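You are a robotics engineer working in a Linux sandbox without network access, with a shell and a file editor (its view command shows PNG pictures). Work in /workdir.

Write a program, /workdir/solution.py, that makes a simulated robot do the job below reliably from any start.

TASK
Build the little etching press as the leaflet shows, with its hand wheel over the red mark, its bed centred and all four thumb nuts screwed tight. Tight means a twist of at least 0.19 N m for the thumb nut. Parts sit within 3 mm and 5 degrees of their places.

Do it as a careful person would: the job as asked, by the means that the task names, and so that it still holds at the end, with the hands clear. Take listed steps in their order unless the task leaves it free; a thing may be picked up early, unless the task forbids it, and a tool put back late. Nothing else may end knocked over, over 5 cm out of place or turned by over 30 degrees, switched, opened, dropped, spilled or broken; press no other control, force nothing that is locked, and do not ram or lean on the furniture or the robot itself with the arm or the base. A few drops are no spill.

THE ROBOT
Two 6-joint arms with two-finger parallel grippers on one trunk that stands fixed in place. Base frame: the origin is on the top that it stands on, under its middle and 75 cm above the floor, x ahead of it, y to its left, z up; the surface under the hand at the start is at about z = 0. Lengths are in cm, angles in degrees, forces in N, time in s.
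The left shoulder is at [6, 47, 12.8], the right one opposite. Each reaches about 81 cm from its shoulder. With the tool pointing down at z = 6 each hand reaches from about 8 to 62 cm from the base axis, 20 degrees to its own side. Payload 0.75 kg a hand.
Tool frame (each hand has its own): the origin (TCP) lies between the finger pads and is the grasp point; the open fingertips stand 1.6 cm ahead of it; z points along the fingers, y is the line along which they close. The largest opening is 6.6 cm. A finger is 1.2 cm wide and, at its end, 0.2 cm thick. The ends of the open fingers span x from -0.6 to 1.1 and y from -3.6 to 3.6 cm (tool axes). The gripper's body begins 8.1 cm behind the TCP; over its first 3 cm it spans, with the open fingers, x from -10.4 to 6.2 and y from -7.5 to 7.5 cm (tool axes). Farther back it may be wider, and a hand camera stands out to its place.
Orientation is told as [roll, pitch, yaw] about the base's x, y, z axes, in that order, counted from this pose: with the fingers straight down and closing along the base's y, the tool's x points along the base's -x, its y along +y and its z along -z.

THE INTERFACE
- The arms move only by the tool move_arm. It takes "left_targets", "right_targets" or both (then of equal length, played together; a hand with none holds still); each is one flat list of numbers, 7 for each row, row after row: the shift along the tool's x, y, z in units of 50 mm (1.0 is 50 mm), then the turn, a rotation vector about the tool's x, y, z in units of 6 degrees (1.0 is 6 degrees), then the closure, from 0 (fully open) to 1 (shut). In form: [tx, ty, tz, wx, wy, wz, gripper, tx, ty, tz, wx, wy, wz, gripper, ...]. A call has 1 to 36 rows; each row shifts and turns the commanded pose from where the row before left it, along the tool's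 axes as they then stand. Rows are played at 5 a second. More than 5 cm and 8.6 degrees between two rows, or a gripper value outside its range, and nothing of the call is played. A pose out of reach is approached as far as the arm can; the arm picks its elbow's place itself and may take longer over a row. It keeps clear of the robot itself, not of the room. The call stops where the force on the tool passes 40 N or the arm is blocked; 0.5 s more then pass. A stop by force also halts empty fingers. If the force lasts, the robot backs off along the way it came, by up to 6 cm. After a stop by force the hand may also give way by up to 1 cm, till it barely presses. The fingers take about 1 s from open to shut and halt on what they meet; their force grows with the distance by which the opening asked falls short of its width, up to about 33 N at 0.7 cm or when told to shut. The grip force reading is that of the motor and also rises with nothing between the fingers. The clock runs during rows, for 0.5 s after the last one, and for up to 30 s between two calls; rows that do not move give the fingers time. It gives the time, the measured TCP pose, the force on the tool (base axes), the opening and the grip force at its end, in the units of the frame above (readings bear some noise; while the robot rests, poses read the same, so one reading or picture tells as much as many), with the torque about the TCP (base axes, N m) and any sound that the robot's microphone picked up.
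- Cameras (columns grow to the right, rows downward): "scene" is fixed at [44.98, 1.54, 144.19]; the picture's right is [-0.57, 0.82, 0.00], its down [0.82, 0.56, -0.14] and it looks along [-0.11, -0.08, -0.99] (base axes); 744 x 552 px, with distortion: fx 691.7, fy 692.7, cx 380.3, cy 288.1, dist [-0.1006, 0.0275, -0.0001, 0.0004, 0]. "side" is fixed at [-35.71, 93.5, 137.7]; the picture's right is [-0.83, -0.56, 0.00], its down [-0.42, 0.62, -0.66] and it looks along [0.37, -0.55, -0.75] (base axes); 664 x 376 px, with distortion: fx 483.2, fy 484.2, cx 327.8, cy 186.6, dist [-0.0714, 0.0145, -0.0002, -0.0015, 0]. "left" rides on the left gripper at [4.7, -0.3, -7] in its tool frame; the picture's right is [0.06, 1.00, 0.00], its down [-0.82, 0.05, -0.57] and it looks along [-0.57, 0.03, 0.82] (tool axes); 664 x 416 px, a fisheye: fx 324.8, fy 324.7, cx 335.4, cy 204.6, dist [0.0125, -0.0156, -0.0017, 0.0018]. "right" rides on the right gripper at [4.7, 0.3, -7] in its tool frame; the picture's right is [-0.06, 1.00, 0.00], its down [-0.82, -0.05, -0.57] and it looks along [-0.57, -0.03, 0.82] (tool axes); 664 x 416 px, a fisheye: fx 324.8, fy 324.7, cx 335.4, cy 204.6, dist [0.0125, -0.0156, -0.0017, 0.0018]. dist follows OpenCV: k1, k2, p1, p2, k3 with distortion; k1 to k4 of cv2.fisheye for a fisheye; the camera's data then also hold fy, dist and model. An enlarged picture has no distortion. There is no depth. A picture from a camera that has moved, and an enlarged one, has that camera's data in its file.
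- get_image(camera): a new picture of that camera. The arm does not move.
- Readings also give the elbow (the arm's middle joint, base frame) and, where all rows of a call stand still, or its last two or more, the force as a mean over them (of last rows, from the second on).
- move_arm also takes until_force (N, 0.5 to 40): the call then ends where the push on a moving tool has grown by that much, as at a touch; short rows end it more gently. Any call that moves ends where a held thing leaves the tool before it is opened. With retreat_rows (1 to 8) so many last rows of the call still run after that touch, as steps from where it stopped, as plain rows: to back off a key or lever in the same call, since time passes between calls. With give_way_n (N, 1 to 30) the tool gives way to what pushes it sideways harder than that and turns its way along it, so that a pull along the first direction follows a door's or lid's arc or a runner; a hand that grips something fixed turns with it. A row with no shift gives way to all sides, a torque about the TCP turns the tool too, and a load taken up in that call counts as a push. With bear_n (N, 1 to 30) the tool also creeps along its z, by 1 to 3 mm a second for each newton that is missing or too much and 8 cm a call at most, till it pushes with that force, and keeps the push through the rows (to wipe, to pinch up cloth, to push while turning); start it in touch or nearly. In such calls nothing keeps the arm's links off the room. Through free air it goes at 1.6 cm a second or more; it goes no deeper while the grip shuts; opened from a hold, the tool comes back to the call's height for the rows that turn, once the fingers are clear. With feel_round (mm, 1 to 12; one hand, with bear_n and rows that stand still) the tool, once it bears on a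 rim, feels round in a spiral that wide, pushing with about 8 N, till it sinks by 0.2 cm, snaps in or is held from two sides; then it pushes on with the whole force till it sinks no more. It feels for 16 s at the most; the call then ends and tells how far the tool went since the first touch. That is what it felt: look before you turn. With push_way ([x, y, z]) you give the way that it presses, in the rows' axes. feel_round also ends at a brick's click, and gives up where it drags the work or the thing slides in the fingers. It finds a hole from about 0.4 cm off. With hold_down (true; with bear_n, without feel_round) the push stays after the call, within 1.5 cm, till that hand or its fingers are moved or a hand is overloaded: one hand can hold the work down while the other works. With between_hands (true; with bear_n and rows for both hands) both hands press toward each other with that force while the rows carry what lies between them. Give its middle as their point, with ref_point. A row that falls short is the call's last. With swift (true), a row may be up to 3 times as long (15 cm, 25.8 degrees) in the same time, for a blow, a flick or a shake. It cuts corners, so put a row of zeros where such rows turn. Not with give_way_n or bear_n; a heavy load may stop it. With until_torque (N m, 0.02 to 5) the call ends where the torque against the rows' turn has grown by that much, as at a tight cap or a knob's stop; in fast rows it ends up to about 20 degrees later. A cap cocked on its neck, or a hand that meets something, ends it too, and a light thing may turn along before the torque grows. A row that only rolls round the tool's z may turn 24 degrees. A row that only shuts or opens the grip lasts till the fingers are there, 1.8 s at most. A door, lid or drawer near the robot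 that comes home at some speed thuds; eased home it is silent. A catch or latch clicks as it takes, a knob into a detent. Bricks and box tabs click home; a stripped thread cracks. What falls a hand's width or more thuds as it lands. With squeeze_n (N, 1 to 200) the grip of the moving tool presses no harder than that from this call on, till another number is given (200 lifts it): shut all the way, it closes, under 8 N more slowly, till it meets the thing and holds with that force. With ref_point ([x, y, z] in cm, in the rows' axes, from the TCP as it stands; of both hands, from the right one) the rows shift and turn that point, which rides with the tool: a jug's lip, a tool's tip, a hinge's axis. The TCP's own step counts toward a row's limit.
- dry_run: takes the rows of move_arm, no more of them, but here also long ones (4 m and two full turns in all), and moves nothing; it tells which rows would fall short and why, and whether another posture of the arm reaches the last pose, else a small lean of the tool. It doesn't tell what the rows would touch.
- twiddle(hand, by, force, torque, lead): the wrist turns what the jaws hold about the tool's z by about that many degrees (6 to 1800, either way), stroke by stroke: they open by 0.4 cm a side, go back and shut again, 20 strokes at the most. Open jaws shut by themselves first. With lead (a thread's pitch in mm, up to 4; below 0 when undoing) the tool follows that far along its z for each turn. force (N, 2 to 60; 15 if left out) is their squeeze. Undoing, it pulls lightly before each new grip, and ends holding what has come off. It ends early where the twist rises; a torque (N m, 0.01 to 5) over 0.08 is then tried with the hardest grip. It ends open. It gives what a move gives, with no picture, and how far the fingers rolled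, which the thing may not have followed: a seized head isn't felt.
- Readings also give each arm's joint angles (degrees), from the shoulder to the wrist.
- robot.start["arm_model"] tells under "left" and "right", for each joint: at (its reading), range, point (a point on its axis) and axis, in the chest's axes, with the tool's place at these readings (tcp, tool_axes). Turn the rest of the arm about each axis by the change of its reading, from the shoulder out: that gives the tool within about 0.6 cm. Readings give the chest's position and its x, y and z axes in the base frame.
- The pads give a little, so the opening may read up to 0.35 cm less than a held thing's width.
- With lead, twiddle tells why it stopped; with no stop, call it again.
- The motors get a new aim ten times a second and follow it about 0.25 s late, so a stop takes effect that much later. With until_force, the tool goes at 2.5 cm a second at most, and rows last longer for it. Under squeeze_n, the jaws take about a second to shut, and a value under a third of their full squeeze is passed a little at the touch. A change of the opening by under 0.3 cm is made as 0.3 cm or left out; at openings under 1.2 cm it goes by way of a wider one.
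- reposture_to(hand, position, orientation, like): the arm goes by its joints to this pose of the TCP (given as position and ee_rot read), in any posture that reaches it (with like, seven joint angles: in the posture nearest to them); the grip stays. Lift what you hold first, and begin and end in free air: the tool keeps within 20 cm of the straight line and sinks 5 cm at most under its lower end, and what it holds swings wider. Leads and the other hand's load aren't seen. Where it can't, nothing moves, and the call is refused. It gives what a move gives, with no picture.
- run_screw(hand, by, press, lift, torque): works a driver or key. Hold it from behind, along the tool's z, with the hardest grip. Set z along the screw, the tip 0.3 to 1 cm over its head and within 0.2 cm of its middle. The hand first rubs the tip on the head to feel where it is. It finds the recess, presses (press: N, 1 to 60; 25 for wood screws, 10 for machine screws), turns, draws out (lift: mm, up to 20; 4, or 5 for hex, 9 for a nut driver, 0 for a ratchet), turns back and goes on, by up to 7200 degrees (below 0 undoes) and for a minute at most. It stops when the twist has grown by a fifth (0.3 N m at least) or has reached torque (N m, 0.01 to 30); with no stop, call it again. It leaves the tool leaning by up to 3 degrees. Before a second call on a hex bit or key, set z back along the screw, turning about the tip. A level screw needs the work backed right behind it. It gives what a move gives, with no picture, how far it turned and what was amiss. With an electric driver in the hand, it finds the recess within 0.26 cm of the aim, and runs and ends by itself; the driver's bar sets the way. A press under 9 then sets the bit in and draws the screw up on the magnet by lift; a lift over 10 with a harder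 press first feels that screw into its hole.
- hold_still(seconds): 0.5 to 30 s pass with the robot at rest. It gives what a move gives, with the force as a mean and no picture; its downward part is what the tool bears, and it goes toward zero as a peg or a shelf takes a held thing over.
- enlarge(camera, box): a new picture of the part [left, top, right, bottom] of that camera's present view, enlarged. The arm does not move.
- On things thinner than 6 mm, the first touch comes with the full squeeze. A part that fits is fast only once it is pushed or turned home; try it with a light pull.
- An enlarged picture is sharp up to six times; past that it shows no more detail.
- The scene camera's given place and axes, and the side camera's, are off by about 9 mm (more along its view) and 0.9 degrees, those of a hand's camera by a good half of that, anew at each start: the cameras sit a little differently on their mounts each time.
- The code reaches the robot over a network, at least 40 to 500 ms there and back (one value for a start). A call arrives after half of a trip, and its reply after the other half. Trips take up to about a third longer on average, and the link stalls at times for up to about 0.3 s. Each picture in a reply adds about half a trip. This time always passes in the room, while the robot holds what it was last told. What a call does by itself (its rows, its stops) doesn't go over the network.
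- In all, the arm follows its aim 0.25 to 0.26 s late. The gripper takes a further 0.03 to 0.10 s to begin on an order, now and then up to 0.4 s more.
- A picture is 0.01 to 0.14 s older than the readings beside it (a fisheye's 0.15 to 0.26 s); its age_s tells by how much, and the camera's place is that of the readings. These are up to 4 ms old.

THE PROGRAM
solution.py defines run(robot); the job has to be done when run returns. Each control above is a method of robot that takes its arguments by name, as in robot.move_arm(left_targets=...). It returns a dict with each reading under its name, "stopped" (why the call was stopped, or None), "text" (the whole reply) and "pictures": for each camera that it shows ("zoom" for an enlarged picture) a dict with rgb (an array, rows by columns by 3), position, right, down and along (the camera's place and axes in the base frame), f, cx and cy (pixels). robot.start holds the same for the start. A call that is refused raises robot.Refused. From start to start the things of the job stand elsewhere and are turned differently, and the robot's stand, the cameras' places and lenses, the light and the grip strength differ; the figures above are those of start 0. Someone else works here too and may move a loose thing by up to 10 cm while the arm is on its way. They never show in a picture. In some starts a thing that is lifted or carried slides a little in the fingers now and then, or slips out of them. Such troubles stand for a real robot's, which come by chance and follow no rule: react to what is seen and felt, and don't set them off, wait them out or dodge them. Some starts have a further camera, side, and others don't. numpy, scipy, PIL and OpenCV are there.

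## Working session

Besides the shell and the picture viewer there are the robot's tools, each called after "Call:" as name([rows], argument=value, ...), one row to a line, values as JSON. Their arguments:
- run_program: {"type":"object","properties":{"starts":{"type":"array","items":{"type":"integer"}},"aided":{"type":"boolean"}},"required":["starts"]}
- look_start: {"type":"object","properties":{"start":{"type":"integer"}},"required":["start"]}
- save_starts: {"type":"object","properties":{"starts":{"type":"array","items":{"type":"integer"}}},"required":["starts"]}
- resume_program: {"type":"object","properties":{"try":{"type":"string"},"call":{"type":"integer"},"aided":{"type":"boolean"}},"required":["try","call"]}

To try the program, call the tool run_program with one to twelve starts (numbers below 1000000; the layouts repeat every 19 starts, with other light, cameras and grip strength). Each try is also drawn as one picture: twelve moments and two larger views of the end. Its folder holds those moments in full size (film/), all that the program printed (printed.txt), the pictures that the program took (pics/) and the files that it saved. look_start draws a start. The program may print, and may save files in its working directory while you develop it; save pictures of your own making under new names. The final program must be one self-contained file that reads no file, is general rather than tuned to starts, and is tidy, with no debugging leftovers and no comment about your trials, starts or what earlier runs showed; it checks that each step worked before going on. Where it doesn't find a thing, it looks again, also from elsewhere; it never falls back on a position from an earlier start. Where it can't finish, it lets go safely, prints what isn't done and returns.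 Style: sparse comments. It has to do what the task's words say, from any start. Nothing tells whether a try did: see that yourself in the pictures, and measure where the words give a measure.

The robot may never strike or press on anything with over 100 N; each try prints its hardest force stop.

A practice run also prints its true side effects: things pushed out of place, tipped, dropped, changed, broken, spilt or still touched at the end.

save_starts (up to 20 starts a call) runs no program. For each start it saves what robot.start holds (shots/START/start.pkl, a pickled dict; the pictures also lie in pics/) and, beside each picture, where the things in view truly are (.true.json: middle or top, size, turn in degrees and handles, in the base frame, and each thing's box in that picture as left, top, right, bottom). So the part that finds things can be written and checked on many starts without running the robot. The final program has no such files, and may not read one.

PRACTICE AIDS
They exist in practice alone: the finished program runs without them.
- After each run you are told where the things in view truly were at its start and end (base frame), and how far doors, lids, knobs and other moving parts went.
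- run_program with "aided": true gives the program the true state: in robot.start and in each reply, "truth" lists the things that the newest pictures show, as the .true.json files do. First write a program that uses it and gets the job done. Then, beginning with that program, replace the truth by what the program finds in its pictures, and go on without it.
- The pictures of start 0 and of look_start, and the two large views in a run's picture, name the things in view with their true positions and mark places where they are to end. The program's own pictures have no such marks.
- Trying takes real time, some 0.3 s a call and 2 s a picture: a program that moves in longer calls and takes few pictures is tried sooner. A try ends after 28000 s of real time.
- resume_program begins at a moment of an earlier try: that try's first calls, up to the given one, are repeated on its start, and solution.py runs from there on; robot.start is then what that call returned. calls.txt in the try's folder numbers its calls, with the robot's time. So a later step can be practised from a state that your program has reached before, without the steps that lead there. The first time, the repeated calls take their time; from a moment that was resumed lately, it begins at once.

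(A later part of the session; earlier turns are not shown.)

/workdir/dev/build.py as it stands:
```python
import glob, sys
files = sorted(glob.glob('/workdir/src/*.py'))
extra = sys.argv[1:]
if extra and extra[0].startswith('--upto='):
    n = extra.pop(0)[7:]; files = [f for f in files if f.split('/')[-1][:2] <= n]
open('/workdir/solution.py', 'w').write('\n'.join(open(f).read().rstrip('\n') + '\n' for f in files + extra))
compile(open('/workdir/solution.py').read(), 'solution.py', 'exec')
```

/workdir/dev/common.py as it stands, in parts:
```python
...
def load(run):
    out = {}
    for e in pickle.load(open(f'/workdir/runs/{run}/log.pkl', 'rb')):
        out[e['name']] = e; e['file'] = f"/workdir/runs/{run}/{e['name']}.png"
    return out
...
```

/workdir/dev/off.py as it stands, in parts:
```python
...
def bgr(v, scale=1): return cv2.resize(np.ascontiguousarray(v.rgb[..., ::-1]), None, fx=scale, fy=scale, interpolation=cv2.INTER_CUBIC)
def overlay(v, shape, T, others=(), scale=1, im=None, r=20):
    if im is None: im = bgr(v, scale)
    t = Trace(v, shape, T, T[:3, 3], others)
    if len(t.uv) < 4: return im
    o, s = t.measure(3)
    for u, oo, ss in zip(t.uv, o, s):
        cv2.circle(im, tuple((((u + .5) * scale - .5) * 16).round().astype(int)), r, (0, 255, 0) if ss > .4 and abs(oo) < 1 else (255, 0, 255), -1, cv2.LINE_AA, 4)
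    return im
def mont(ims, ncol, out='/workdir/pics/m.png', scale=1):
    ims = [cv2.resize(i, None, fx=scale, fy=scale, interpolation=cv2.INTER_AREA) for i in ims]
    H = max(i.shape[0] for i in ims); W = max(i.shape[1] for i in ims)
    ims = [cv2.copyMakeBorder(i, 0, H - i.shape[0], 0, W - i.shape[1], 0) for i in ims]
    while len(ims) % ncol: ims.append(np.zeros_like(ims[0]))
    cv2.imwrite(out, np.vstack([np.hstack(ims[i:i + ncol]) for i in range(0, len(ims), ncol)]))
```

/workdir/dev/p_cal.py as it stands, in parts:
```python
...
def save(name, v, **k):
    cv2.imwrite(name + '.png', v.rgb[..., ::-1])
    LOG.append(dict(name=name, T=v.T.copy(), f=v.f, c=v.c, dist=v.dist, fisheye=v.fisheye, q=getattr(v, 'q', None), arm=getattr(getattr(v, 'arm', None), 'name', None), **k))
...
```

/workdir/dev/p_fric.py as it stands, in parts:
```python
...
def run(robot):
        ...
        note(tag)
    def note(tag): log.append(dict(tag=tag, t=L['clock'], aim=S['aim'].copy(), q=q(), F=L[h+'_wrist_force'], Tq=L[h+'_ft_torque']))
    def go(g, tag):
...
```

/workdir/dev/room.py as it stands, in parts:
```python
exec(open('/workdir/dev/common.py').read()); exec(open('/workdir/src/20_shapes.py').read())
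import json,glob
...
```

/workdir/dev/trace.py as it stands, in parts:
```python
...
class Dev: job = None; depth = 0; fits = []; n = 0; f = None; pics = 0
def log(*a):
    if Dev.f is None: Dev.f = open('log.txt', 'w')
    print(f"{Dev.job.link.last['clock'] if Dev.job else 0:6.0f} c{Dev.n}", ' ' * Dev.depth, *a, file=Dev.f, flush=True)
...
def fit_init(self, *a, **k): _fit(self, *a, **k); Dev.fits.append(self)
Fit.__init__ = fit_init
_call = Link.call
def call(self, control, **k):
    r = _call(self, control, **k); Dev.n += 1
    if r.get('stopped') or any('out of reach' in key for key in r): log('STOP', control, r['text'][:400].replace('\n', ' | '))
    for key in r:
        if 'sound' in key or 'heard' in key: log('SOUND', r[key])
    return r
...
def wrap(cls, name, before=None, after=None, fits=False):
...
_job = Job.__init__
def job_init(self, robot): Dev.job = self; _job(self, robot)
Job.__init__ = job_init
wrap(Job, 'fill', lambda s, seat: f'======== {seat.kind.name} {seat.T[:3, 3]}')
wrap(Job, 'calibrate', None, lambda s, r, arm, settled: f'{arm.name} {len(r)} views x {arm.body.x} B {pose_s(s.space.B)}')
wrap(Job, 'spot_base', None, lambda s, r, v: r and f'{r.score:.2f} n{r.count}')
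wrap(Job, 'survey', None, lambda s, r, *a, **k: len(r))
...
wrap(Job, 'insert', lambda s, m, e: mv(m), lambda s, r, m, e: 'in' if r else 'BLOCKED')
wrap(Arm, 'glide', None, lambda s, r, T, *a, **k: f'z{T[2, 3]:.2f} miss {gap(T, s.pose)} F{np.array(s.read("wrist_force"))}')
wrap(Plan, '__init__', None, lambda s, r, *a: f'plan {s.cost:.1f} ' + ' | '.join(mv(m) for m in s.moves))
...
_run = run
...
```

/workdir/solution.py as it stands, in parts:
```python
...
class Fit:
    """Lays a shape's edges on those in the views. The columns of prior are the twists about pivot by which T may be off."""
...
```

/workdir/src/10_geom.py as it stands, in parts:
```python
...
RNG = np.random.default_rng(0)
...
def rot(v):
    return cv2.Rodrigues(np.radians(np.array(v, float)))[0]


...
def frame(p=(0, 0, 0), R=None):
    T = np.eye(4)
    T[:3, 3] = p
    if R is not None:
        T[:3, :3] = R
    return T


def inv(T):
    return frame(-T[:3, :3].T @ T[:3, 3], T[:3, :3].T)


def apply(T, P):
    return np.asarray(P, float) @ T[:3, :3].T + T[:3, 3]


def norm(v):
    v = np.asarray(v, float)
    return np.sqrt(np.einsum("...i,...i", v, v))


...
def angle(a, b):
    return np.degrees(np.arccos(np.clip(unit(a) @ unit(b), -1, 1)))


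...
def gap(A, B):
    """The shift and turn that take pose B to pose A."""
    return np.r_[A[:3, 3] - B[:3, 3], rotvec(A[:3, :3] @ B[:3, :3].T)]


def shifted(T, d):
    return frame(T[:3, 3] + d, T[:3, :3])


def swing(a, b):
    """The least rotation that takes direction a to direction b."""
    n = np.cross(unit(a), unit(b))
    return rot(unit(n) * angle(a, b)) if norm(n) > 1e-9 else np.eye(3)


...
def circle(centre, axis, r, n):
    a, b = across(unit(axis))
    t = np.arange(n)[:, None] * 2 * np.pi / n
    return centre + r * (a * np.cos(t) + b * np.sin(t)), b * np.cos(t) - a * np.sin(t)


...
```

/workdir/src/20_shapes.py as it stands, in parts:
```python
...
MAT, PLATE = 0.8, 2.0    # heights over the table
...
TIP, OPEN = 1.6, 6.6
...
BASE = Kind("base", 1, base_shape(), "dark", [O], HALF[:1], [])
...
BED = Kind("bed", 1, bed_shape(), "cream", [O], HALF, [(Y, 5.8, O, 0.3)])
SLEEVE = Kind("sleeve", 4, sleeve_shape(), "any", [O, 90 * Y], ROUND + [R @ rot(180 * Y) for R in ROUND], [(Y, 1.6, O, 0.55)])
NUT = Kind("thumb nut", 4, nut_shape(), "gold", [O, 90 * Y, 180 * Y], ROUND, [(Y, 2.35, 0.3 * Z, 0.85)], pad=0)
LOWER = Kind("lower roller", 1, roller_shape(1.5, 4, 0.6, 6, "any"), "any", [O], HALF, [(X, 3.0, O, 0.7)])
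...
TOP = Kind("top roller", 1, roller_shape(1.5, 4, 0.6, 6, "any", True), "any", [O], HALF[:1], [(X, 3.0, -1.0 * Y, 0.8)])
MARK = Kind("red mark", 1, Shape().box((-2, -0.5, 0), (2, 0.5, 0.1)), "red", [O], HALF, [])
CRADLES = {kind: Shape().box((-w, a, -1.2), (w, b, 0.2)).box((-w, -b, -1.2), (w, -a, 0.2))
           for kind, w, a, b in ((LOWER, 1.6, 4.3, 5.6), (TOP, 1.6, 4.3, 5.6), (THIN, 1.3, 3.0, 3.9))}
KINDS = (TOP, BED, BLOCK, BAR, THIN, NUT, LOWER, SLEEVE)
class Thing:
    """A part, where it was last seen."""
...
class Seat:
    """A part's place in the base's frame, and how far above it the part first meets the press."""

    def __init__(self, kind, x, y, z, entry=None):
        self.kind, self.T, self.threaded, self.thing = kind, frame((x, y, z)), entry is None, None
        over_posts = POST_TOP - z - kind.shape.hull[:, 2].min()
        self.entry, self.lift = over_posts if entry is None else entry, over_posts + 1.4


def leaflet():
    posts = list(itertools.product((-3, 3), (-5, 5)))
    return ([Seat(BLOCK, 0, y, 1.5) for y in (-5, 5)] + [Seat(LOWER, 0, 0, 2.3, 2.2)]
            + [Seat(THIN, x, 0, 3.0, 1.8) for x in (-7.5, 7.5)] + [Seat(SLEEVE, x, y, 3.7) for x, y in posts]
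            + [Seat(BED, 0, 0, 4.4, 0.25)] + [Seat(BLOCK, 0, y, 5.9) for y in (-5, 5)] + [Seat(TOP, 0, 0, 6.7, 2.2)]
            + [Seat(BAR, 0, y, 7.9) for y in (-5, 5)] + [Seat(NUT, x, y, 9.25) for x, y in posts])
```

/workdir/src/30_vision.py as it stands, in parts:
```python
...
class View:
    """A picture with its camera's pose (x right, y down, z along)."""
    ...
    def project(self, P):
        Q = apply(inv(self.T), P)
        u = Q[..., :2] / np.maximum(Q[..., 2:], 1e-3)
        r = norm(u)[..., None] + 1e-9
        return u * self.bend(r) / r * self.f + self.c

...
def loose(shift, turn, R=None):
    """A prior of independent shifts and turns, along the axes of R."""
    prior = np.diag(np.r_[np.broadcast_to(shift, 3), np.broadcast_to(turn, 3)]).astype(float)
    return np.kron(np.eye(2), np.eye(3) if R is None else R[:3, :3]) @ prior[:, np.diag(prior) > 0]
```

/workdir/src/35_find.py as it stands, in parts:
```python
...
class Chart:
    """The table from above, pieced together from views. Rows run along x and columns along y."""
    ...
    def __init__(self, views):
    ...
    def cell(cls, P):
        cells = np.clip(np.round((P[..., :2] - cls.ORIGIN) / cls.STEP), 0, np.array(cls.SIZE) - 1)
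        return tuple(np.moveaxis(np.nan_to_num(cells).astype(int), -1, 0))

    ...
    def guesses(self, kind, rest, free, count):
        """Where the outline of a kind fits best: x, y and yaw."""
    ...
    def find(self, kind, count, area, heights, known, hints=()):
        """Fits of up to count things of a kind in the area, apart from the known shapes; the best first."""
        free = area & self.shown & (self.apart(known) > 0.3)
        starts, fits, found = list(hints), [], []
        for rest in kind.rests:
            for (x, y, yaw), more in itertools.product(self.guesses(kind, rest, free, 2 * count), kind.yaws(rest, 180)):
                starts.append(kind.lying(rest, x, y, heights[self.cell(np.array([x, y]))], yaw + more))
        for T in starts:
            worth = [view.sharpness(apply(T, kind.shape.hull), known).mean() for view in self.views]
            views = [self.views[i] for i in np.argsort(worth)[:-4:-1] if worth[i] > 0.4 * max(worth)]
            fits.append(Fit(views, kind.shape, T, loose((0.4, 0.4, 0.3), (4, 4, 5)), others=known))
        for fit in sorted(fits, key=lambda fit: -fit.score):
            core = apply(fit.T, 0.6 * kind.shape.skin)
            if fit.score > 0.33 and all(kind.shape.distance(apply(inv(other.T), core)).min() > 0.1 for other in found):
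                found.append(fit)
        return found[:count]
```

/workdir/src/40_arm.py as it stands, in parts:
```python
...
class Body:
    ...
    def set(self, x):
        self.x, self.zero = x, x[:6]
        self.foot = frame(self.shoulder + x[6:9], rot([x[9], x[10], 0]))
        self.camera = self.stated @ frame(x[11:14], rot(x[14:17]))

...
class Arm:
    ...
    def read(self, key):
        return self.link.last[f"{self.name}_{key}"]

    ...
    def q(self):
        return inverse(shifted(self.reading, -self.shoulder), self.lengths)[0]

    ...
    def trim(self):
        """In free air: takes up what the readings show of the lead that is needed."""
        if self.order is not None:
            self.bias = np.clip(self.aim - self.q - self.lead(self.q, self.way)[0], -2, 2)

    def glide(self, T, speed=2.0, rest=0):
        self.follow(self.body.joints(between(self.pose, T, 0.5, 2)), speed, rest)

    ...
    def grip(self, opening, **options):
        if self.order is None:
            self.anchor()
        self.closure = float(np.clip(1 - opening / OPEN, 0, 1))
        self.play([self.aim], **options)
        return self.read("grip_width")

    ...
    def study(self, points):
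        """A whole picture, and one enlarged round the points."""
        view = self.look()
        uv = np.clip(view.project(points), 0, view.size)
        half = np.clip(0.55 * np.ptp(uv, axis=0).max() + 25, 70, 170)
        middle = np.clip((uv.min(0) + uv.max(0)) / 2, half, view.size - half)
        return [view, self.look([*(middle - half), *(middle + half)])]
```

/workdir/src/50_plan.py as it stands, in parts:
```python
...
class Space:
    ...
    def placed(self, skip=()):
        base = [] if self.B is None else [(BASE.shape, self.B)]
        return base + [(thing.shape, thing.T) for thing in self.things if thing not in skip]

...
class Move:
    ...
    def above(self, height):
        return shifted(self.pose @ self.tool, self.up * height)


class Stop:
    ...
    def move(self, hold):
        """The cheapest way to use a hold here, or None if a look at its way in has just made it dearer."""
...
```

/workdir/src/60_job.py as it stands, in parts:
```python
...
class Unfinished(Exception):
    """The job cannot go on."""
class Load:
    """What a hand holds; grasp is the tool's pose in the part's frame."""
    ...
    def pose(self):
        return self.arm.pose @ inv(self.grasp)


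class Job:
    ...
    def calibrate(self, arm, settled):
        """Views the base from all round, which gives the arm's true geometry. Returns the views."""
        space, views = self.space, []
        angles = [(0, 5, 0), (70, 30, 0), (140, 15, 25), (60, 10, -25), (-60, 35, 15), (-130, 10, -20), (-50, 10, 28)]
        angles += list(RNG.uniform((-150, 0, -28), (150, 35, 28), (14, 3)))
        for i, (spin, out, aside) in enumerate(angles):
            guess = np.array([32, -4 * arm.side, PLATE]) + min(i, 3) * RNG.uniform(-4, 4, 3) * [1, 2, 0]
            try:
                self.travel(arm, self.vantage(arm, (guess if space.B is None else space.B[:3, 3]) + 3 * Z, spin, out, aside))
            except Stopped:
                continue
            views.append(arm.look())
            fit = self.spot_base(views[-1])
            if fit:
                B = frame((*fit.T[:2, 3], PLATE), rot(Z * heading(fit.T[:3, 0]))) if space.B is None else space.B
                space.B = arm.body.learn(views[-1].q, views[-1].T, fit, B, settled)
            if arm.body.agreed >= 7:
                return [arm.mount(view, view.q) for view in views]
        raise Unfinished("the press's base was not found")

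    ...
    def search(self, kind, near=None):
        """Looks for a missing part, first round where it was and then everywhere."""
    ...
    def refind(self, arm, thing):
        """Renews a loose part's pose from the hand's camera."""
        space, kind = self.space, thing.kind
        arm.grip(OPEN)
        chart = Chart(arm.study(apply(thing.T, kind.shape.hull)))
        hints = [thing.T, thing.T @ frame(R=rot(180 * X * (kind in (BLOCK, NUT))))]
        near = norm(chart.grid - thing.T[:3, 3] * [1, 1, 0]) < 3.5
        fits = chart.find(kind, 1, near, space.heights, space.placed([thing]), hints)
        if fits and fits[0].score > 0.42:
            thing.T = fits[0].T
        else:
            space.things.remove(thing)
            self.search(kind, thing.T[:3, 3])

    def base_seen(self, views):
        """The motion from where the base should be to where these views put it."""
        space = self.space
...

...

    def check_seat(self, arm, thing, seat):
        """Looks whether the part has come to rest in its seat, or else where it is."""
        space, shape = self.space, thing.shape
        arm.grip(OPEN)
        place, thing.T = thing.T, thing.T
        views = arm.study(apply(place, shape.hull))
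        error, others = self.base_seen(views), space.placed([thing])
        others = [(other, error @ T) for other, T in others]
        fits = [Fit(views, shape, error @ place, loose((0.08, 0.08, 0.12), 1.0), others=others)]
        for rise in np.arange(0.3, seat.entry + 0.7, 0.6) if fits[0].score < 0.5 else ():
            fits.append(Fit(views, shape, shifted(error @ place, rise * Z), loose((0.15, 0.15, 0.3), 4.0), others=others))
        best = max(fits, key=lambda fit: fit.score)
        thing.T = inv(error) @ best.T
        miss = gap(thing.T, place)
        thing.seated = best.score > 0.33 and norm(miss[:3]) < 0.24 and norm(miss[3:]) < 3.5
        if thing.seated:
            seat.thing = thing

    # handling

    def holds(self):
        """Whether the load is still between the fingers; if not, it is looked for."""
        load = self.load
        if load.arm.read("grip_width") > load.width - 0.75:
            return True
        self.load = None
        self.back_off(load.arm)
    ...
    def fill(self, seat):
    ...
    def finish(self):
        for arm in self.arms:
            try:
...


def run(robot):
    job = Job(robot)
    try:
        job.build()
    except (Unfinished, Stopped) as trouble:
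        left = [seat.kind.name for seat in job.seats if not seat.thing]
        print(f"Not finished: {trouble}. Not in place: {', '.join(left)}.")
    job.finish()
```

```bash
cd /workdir && cat > dev/sb1.py <<'E'
exec(open('/workdir/dev/off.py').read())
import json
def jview(f):
    d = json.load(open(f[:-4] + '.json')); d = d.get('camera', d); d['rgb'] = cv2.imread(f)[..., ::-1]; return View(d)
if __name__ == '__main__':
    ims = []
    for f in sorted(glob.glob(f'runs/{sys.argv[1]}/pics/*_right.png'))[1:7]:
        v = jview(f); ch = Chart([v]); g = ch.guesses(MARK, MARK.rests[0], ch.shown, 4); im = bgr(v)
        fits = []
        for (x, y, yaw), more in itertools.product(g, (0, 180)):
            T = frame((x, y, PLATE), rot(Z * (yaw + more))) @ frame(6.8 * Y)
            fits.append(Fit([v], BASE.shape, T, loose((0.5, 0.5, 1), (3, 3, 6)), np.array([x, y, PLATE])))
            cv2.circle(im, tuple(v.project(np.array([x, y, 1.5])).astype(int)), 6, (255, 0, 0), 2)
        print(f[-13:], np.round(g, 1).tolist(), [round(x.score, 2) for x in fits])
        if fits: overlay(v, BASE.shape, max(fits, key=lambda f: f.score).T, im=im)
        ims.append(im)
    mont(ims, 3, scale=0.7)
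E
cat runs/010_start3/pics/008_right.json | head -c 600; python3 dev/sb1.py 010_start3
```

```text
{"position": [27.31, -4.77, 26.73], "right": [-0.8634, 0.5045, 0.0039], "down": [0.3876, 0.6582, 0.6455], "along": [0.3231, 0.5588, -0.7638], "f": 324.8, "cx": 335.4, "cy": 204.6, "fy": 324.7, "dist": [0.0125, -0.0156, -0.0017, 0.0018], "model": "fisheye", "age_s": 0.183}008_right.png [[61.4, -5.8, 0.0]] [0.14, 0.31]
011_right.png [] []
013_right.png [] []
016_right.png [] []
019_right.png [] []
021_right.png [] []
```

View /workdir/pics/m.png

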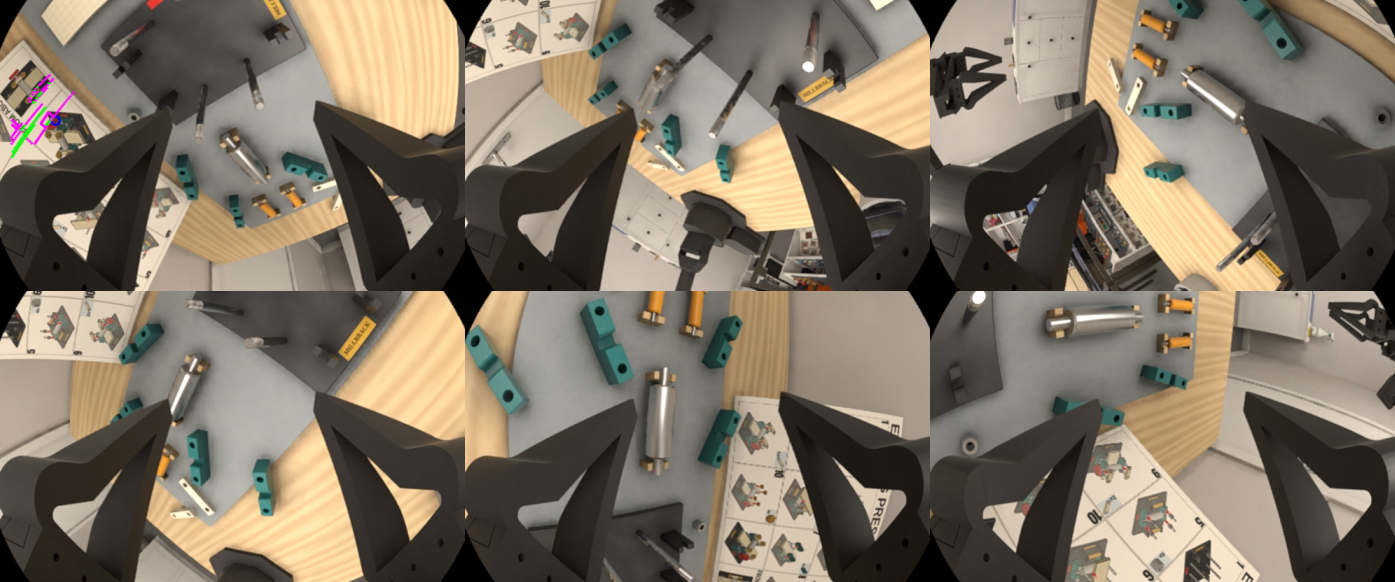

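```bash
cd /workdir && python3 - <<'E'
p='src/60_job.py'; s=open(p).read()
s=s.replace("np.array([32, -4 * arm.side, PLATE]) + min(i, 3) * RNG.uniform(-4, 4, 3) * [1, 2, 0]","np.array([32, 6 * arm.side, PLATE]) + min(i, 6) * RNG.uniform(-2, 2, 3) * [1, 2, 0]")
a=s.index('    def check_seat'); b=s.index('    # handling')
s=s[:a]+'''    def check_seat(self, arm, thing, seat):
        """Looks whether the part has come to rest in its seat, or else where it is."""
        space, shape, place = self.space, thing.shape, thing.T
        arm.grip(OPEN)
        views = arm.study(apply(place, shape.hull))
        error = self.base_seen(views)
        others = [(other, error @ T) for other, T in space.placed([thing])]
        best = Fit(views, shape, error @ place, loose(seat.play, 0.7), others=others)
        if best.score < 0.6:
            rivals = [Fit(views, shape, shifted(error @ place, rise * Z), loose((0.2, 0.2, 0.3), 4.0), others=others)
                      for rise in np.arange(0, seat.entry + 0.7, 0.6)]
            best = max([best] + [fit for fit in rivals if fit.score > best.score + 0.07], key=lambda fit: fit.score)
        thing.T = inv(error) @ best.T
        miss = gap(thing.T, place)
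        if best.score < 0.3:
            self.lost(thing)
        elif norm(miss[:3]) < 0.24 and norm(miss[3:]) < 3.5:
            thing.seated, seat.thing = True, thing

'''+s[b:]
s=s.replace('''        else:
            space.things.remove(thing)
            self.search(kind, thing.T[:3, 3])
''','''        else:
            self.lost(thing)

    def lost(self, thing):
        self.space.things.remove(thing)
        self.search(thing.kind, thing.T[:3, 3] * [1, 1, 0])
''')
open(p,'w').write(s)

p='src/20_shapes.py'; s=open(p).read()
s=s.replace('''    def __init__(self, kind, x, y, z, entry=None):
        self.kind, self.T, self.threaded, self.thing = kind, frame((x, y, z)), entry is None, None
''','''    def __init__(self, kind, x, y, z, entry=None, play=0.05):
        self.kind, self.T, self.threaded, self.play, self.thing = kind, frame((x, y, z)), entry is None, play, None
''')
s=s.replace("Seat(LOWER, 0, 0, 2.3, 2.2)","Seat(LOWER, 0, 0, 2.3, 2.2, 0.03)").replace("Seat(TOP, 0, 0, 6.7, 2.2)","Seat(TOP, 0, 0, 6.7, 2.2, 0.03)").replace("Seat(BED, 0, 0, 4.4, 0.25)","Seat(BED, 0, 0, 4.4, 0.25, (0.3, 0.06, 0.05))")
open(p,'w').write(s)

p='src/35_find.py'; s=open(p).read()
s=s.replace('''                found.append(fit)
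        return found[:count]''','''                found.append(fit)
        return [self.rested(kind, fit, heights) for fit in found[:count]]

    def rested(self, kind, fit, heights):
        """The fit of a thing that lies flat, if the pictures allow it."""
        up = fit.T[2, :3]
        level = np.sign(up) * (np.abs(up) == np.abs(up).max())
        if kind in (SLEEVE, NUT) and abs(up[2]) < 0.7:
            level = up * [1, 1, 0]
        R = swing(fit.T[:3, :3] @ level, Z) @ fit.T[:3, :3]
        T = frame((*fit.T[:2, 3], heights[self.cell(fit.T[:3, 3])] - (kind.shape.hull @ R[2]).min()), R)
        eye = fit.views[0].T[:3, 3]
        T[:3, 3] = eye + (fit.T[:3, 3] - eye) * (T[2, 3] - eye[2]) / (fit.T[2, 3] - eye[2])
        flat = Fit(fit.views, kind.shape, T, loose((0.1, 0.1, 0.04), (0.2, 0.2, 2)), others=fit.others)
        return flat if flat.score > fit.score - 0.04 and abs(T[2, 3] - fit.T[2, 3]) < 0.6 else fit''')
open(p,'w').write(s)

p='dev/trace.py'; s=open(p).read()
s=s.replace("Fit.__init__ = fit_init","Fit.__init__ = fit_init\nimport resource")
s=s.replace("wrap(Job, 'spot_base', None, lambda s, r, v: r and f'{r.score:.2f} n{r.count}')","wrap(Job, 'spot_base', None, lambda s, r, v: (Dev.fits.clear(), r and f'{r.score:.2f} n{r.count}')[1])")
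s=s.replace("wrap(Job, 'fill', lambda s, seat: f'======== {seat.kind.name} {seat.T[:3, 3]}')",'''def save(job):
    sp = job.space; Dev.fits.clear()
    d = dict(last={k: v for k, v in job.link.last.items() if k != 'pictures'}, start=Dev.start, n=Dev.n,
        arms=[dict(x=a.body.x, sightings=a.body.sightings, **{k: getattr(a, k) for k in ('closure', 'order', 'aim', 'way', 'bias')}) for a in job.arms],
        out=[a in job.out for a in job.arms], space={k: getattr(sp, k) for k in ('B', 'outer', 'far')}, table=np.packbits(sp.table), heights=np.round(sp.heights * 10).astype(np.uint8),
        things=[(t.kind.name, t.T, t.seated) for t in sp.things], cradles=[([k.name for k in CRADLES if CRADLES[k] is s][0], T) for s, T in sp.cradles],
        seats=[sp.things.index(s.thing) if s.thing else None for s in job.seats],
        load=job.load and (job.arms.index(job.load.arm), job.load.thing.kind.name, job.load.grasp, job.load.width))
    pickle.dump(d, open(f'ck{Dev.n:04d}.pkl', 'wb'))
def restore(robot, file):
    d = pickle.load(open(file, 'rb')); K = {k.name: k for k in KINDS}
    class Old: start = d['start']
    job = Job(Old); sp = job.space; Dev.start = d['start']; Dev.n = d['n']
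    job.link.robot = robot; job.link.last.update(d['last']); job.link.last.update({k: v for k, v in robot.start.items() if k != 'pictures'})
    for a, e in zip(job.arms, d['arms']): a.body.set(e.pop('x')); a.body.sightings = e.pop('sightings'); a.__dict__.update(e)
    job.out = {a for a, o in zip(job.arms, d['out']) if o}; sp.__dict__.update(d['space'])
    sp.table = np.unpackbits(d['table']).reshape(Chart.SIZE) > 0; sp.heights = d['heights'] / 10
    for name, T, seated in d['things']: sp.things.append(Thing(K[name], T)); sp.things[-1].seated = seated
    sp.cradles = [(CRADLES[K[n]], T) for n, T in d['cradles']]
    for s, i in zip(job.seats, d['seats']): s.thing = None if i is None else sp.things[i]
    if d['load']: i, name, g, w = d['load']; job.load = Load(job.arms[i], Thing(K[name], frame()), g, w)
    return job
wrap(Job, 'fill', lambda s, seat: (save(s), f'======== {seat.kind.name} {seat.T[:3, 3]} cpu{time.process_time():.0f} MB{resource.getrusage(0).ru_maxrss >> 10}')[1])''')
s=s.replace("def job_init(self, robot): Dev.job = self; _job(self, robot)","def job_init(self, robot):\n    Dev.start = dict(robot.start, pictures={k: dict(v, rgb=np.zeros_like(v['rgb'])[:, :, :1].astype(np.uint8).copy()) for k, v in robot.start['pictures'].items() if k in ('left', 'right')})\n    _job(self, robot); Dev.job = self")
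s=s.replace('''def run(robot):
    try: _run(robot)
''','''RESUME = None
def resumed(robot):
    job = restore(robot, RESUME)
    try:
        for seat in job.seats:
            if not seat.thing: job.fill(seat)
    except (Unfinished, Stopped) as e: log('UNFINISHED', e); print('UNFINISHED', e)
    job.finish()
def run(robot):
    try: (resumed if RESUME else _run)(robot)
''')
open(p,'w').write(s)
E
python3 dev/det1.py 008_start3 008_start17; cat runs/010_start3/printed.txt | head; grep -n "truth\|true" -r runs/010_start3/printed.txt | head -3
```

```text
chart 0.41909574900000013 27
top roller 2.7s 5 next 0.17 | 0.50 [ 40.5 -29.8   3.6] 0
bed 1.5s 3 next 0.17 | 0.69 [ 37.1 -15.    1.4] 0
bearing block 3.9s 52 next 0.32 | 0.65 [47.7 29.   2.3] 0 | 0.61 [48.8 15.2  2.3] 0 | 0.55 [20.8 21.2  1.9] 9 | 0.50 [31.2 24.8  2.3] 0
bridge bar 3.4s 14 next 0.33 | 0.77 [28.5 42.1  0.5] 0 | 0.70 [28.2 33.5  1.3] 0
thin roller 0.8s 6 next 0 | 0.63 [42.5 32.2  1.6] 0 | 0.63 [36.4 32.3  2. ] 1
thumb nut 1.3s 20 next 0 | 0.70 [ 36.7 -49.    0.8] 0 | 0.67 [ 27.9 -45.2   0.8] 0 | 0.65 [ 34.4 -23.    1.7] 0 | 0.52 [ 28.  -35.1   1.6] 0
lower roller 1.7s 3 next 0.29 | 0.38 [39.1 17.2  2.3] 0
sleeve 1.9s 20 next 0.44 | 0.72 [  7.5 -31.8   0.7] 0 | 0.64 [47.   1.4  1.5] 0 | 0.62 [ 48.4 -31.2   1.5] 0 | 0.47 [ 21.3 -33.2   0.7] 0
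chart 0.3829207010000033 26
top roller 2.7s 5 next 0.2 | 0.53 [ 40.5 -34.6   3.6] 0
bed 1.4s 3 next 0.21 | 0.89 [ 34.8 -19.    1.4] 0
bearing block 4.1s 52 next 0.36 | 0.74 [45.2 37.3  0.9] 90 | 0.71 [27.8 21.7  2.3] 0 | 0.68 [30.2 11.   2.3] 0 | 0.65 [52.  21.6  1.7] 8
bridge bar 3.1s 14 next 0.3 | 0.79 [27.5 35.9  1. ] 7 | 0.73 [27.8 26.7  1.3] 0
thin roller 0.9s 6 next 0 | 0.68 [36.3 27.2  1.8] 2 | 0.68 [42.3 27.2  1.8] 2
thumb nut 1.4s 20 next 0 | 0.72 [ 18.6 -15.5   0.8] 0 | 0.69 [ 37.9 -48.8   0.8] 0 | 0.65 [ 29.9 -52.9   0.8] 0 | 0.53 [ 30.9 -34.    1.7] 0
lower roller 1.2s 3 next 0.43 | 0.61 [38.3 12.2  2.5] 0
sleeve 1.6s 20 next 0.36 | 0.62 [ 24.  -31.9   1.5] 0 | 0.57 [ 19.8 -43.7   0.7] 0 | 0.54 [ 20.4 -38.1   0.5] 4 | 0.48 [ -5.8 -20.4   1.4] 90
MB 372.53515625
```

```bash
cd /workdir && python3 - <<'E'
p='src/35_find.py'; s=open(p).read()
s=s.replace("return [self.rested(kind, fit, heights) for fit in found[:count]]","return [fit if kind in CRADLES else self.rested(kind, fit, heights) for fit in found[:count]]")
open(p,'w').write(s)
E
cat > dev/p_screw.py <<'E'
def screw(self, move, error):
    arm, seat = move.arm, move.stop.seat
    def st(tag, r=None):
        L = inv(self.space.B) @ arm.pose @ inv(move.tool)
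        log(tag, 'nut', L[:3, 3] - seat.T[:3, 3], f'tilt {angle(arm.pose[:3, 2], -Z):.1f} j6 {arm.q[5]:.0f} w {arm.read("grip_width")} F', arm.read('wrist_force'), arm.read('ft_torque'), r['text'][:300].replace('\n', ' | ') if r else '')
    arm.trim(); arm.glide(error @ move.above(seat.entry - 0.5), 0.3); st('down')
    cv2.imwrite(f's{Dev.n:04d}.png', arm.study(apply(self.load.pose, NUT.shape.hull))[1].rgb[..., ::-1])
    for i in range(5):
        r = arm.link.call('twiddle', hand=arm.name, by=720 if i == 0 else 1800, force=15, torque=0.25, lead=1.25); st('twiddle', r)
        log(r['text'][-500:])
        cv2.imwrite(f's{Dev.n:04d}.png', arm.study(apply(self.load.pose, NUT.shape.hull))[1].rgb[..., ::-1])
    raise Unfinished('probe')
Job.screw = screw
wrap(Job, 'screw', lambda s, m, e: save(s))
E
cat > dev/onlynut.py <<'E'
_leaflet = leaflet
def leaflet(): return _leaflet()[-4:]
E
python3 dev/build.py dev/trace.py dev/p_screw.py
```

```text
(no output)
```

Call:
run_program(starts=[0,3,13,17], aided=true)

```text
start 0: the program ran to its end; ended at 583 s after 396 calls; force stops 0; side effects: none; picture: runs/011_start0/film.png
truly, at the start (base frame, cm): bearing block middle [46.6, 22.7, 2.3], turned -156.0 degrees; bearing block middle [25.2, 6.6, 2.3], turned -76.0 degrees; bearing block middle [47.3, 11.6, 2.3], turned 42.0 degrees; bearing block middle [23.7, 21.1, 2.3], turned 93.0 degrees; lower press roller middle [37.9, 12.0, 2.6], turned -180.0 degrees; thin bed roller middle [35.8, 27.0, 2.0], turned -180.0 degrees; thin bed roller middle [41.8, 27.0, 2.0], turned -180.0 degrees; spacer sleeve middle [18.7, -23.3, 0.7], turned -77.0 degrees; spacer sleeve middle [19.1, -11.5, 0.7], turned 97.0 degrees; spacer sleeve middle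 [19.5, -52.6, 0.7], turned 31.0 degrees; spacer sleeve middle [18.6, -39.9, 0.7], turned -1.0 degrees; press bed middle [33.3, -21.3, 1.4], turned -90.0 degrees; top press roller middle [39.9, -36.6, 3.9], turned -180.0 degrees; bridge bar middle [27.3, 26.5, 1.3], turned -90.0 degrees; bridge bar middle [29.3, 34.4, 1.3], turned 91.0 degrees; thumb nut middle [12.1, -13.5, 0.9], turned -154.0 degrees
truly, at the end (base frame, cm): bearing block middle [46.5, 22.5, 2.3], turned -157.0 degrees; bearing block middle [32.4, -11.6, 3.5], turned 90.0 degrees; bearing block middle [47.1, 11.4, 2.3], turned 42.0 degrees; bearing block middle [32.5, -1.5, 3.5], turned 89.0 degrees; lower press roller middle [32.5, -6.5, 4.3], turned 0.0 degrees; thin bed roller middle [35.7, 26.9, 2.0], turned 180.0 degrees; thin bed roller middle [41.7, 26.9, 2.0], turned 180.0 degrees; spacer sleeve middle [18.7, -23.3, 0.7], turned -77.0 degrees; spacer sleeve middle [19.1, -11.5, 0.7], turned 97.0 degrees; spacer sleeve middle [19.5, -52.6, 0.7], turned 31.0 degrees; spacer sleeve middle [18.6, -39.9, 0.7], turned -1.0 degrees; press bed middle [32.8, -21.4, 1.4], turned -90.0 degrees; top press roller middle [39.2, -36.7, 3.9], turned 179.0 degrees; bridge bar middle [27.2, 26.5, 1.3], turned -90.0 degrees; bridge bar middle [29.3, 34.4, 1.3], turned 90.0 degrees; thumb nut middle [12.1, -13.5, 0.9], turned -154.0 degrees
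Not finished: a lower roller would not go into its place. Not in place: lower roller, thin roller, thin roller, sleeve, sleeve, sleeve, sleeve, bed, bearing block, bearing block, top roller, bridge bar, bridge bar, thumb nut, thumb nut, thumb nut, thumb nut.

start 3: the program ran to its end; ended at 1378 s after 768 calls; force stops 0; side effects: none; picture: runs/011_start3/film.png
truly, at the start (base frame, cm): bearing block middle [30.7, 24.5, 2.3], turned 32.0 degrees; bearing block middle [20.3, 21.1, 2.1], turned 43.0 degrees; bearing block middle [48.2, 15.0, 2.3], turned -27.0 degrees; bearing block middle [47.1, 28.8, 2.3], turned -23.0 degrees; lower press roller middle [37.8, 17.0, 2.6], turned -180.0 degrees; thin bed roller middle [35.8, 32.0, 2.0], turned -180.0 degrees; thin bed roller middle [41.8, 32.0, 2.0], turned -180.0 degrees; spacer sleeve middle [46.5, 1.2, 1.5], turned 90.0 degrees; spacer sleeve middle [47.8, -31.3, 1.5], turned -174.0 degrees; spacer sleeve middle [7.0, -32.0, 0.7], turned -85.0 degrees; spacer sleeve middle [20.7, -32.9, 0.7], turned -91.0 degrees; press bed middle [36.6, -15.2, 1.4], turned -94.0 degrees; top press roller middle [39.9, -31.6, 3.9], turned -180.0 degrees; bridge bar middle [27.6, 33.3, 1.3], turned 77.0 degrees; bridge bar middle [28.0, 41.9, 1.0], turned 157.0 degrees; thumb nut middle [33.8, -23.2, 1.7], turned -120.0 degrees
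truly, at the end (base frame, cm): bearing block middle [32.9, -6.4, 3.5], turned -91.0 degrees; bearing block middle [32.9, 3.5, 7.9], turned -90.0 degrees; bearing block middle [32.9, -6.4, 7.9], turned 91.0 degrees; bearing block middle [32.9, 3.6, 3.5], turned -90.0 degrees; lower press roller middle [32.9, -1.4, 4.3], turned 180.0 degrees; thin bed roller middle [40.4, -1.5, 5.0], turned 180.0 degrees; thin bed roller middle [25.3, -1.5, 5.0], turned 180.0 degrees; spacer sleeve middle [29.9, 3.6, 5.7], turned -38.0 degrees; spacer sleeve middle [35.9, -6.3, 5.7], turned 131.0 degrees; spacer sleeve middle [29.9, -6.5, 5.7], turned 97.0 degrees; spacer sleeve middle [35.8, 3.5, 5.7], turned -112.0 degrees; press bed middle [33.0, -1.4, 6.4], turned 90.0 degrees; top press roller middle [32.9, 0.2, 8.7], turned 0.0 degrees; bridge bar middle [33.0, -6.3, 9.9], turned -90.0 degrees; bridge bar middle [32.9, 3.5, 9.9], turned -90.0 degrees; thumb nut middle [33.9, -23.1, 1.7], turned -120.0 degrees
Not finished: probe. Not in place: thumb nut, thumb nut, thumb nut, thumb nut.

start 13: the program ran to its end; ended at 942 s after 427 calls; force stops 0; side effects: none; picture: runs/011_start13/film.png
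truly, at the start (base frame, cm): bearing block middle [13.7, 14.5, 1.5], turned -16.0 degrees; bearing block middle [42.3, 39.0, 2.3], turned 35.0 degrees; bearing block middle [23.1, 17.2, 2.3], turned -61.0 degrees; bearing block middle [17.8, 24.1, 2.3], turned -86.0 degrees; lower press roller middle [32.9, 17.0, 2.6], turned -180.0 degrees; thin bed roller middle [30.8, 32.0, 2.0], turned -180.0 degrees; thin bed roller middle [36.8, 32.0, 2.0], turned -180.0 degrees; spacer sleeve middle [35.4, -45.4, 0.7], turned 2.0 degrees; spacer sleeve middle [13.8, -22.4, 0.7], turned 166.0 degrees; spacer sleeve middle [17.8, -45.2, 0.7], turned -72.0 degrees; spacer sleeve middle [13.5, -37.0, 0.7], turned -175.0 degrees; press bed middle [25.5, -15.1, 1.4], turned 100.0 degrees; top press roller middle [34.9, -31.6, 3.9], turned -180.0 degrees; bridge bar middle [22.3, 31.5, 1.3], turned -90.0 degrees; bridge bar middle [27.6, 41.0, 1.1], turned 50.0 degrees; thumb nut middle [41.5, -16.7, 1.7], turned -48.0 degrees
truly, at the end (base frame, cm): bearing block middle [27.8, -6.5, 3.5], turned -90.0 degrees; bearing block middle [27.9, 3.5, 3.5], turned -90.0 degrees; bearing block middle [23.1, 17.2, 2.3], turned -61.0 degrees; bearing block middle [17.8, 24.1, 2.3], turned -86.0 degrees; lower press roller middle [27.9, -1.6, 4.3], turned 0.0 degrees; thin bed roller middle [20.3, -1.5, 5.0], turned 0.0 degrees; thin bed roller middle [35.3, -1.5, 5.0], turned -180.0 degrees; spacer sleeve middle [24.8, -6.5, 5.7], turned 164.0 degrees; spacer sleeve middle [17.8, -45.2, 0.7], turned -72.0 degrees; spacer sleeve middle [30.8, -6.4, 5.7], turned 98.0 degrees; press bed middle [25.5, -15.1, 1.4], turned 100.0 degrees; top press roller middle [34.9, -31.6, 3.9], turned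 180.0 degrees; bridge bar middle [22.3, 31.5, 1.3], turned -90.0 degrees; bridge bar middle [27.6, 41.0, 1.1], turned 51.0 degrees; thumb nut middle [41.5, -16.7, 1.7], turned -48.0 degrees; thumb nut middle [27.6, -39.3, 1.7], turned -87.0 degrees
Not finished: a sleeve would not go into its place. Not in place: sleeve, bed, bearing block, bearing block, top roller, bridge bar, bridge bar, thumb nut, thumb nut, thumb nut, thumb nut.

start 17: the program ran to its end; ended at 1661 s after 734 calls; force stops 1, the hardest at 44 N; side effects: none; picture: runs/011_start17/film.png
truly, at the start (base frame, cm): bearing block middle [51.4, 21.6, 2.1], turned 49.0 degrees; bearing block middle [44.7, 37.1, 0.9], turned -82.0 degrees; bearing block middle [29.7, 10.8, 2.3], turned -76.0 degrees; bearing block middle [27.3, 21.5, 2.3], turned -90.0 degrees; lower press roller middle [37.8, 12.0, 2.6], turned -180.0 degrees; thin bed roller middle [35.8, 27.0, 2.0], turned -180.0 degrees; thin bed roller middle [41.8, 27.0, 2.0], turned -180.0 degrees; spacer sleeve middle [23.4, -32.2, 1.5], turned 138.0 degrees; spacer sleeve middle [51.2, -29.5, 0.7], turned 92.0 degrees; spacer sleeve middle [19.2, -43.9, 0.7], turned 65.0 degrees; spacer sleeve middle [20.1, -38.4, 0.7], turned -94.0 degrees; press bed middle [34.3, -19.2, 1.4], turned 95.0 degrees; top press roller middle [39.9, -36.6, 3.9], turned -180.0 degrees; bridge bar middle [27.3, 26.5, 1.3], turned -90.0 degrees; bridge bar middle [27.0, 35.8, 1.1], turned 146.0 degrees; thumb nut middle [18.1, -15.7, 0.9], turned 106.0 degrees
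truly, at the end (base frame, cm): bearing block middle [32.4, -0.1, 3.5], turned 90.0 degrees; bearing block middle [44.8, 37.5, 0.9], turned -91.0 degrees; bearing block middle [32.4, -10.1, 3.5], turned 90.0 degrees; bearing block middle [26.9, 23.0, 2.3], turned -90.0 degrees; lower press roller middle [32.4, -5.2, 4.3], turned -180.0 degrees; thin bed roller middle [39.9, -5.1, 5.0], turned 0.0 degrees; thin bed roller middle [24.9, -5.2, 5.0], turned 180.0 degrees; spacer sleeve middle [29.4, -10.0, 5.7], turned 112.0 degrees; spacer sleeve middle [51.2, -29.5, 0.7], turned 92.0 degrees; spacer sleeve middle [29.4, -0.1, 5.7], turned -143.0 degrees; spacer sleeve middle [20.1, -38.4, 0.7], turned -94.0 degrees; press bed middle [33.8, -17.8, 1.4], turned 95.0 degrees; top press roller middle [39.3, -34.7, 3.9], turned 0.0 degrees; bridge bar middle [26.9, 28.0, 1.3], turned -90.0 degrees; bridge bar middle [26.7, 37.3, 1.1], turned 143.0 degrees; thumb nut middle [18.1, -15.7, 0.9], turned 106.0 degrees
Not finished: a sleeve would not go into its place. Not in place: sleeve, sleeve, bed, bearing block, bearing block, top roller, bridge bar, bridge bar, thumb nut, thumb nut, thumb nut, thumb nut.
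```

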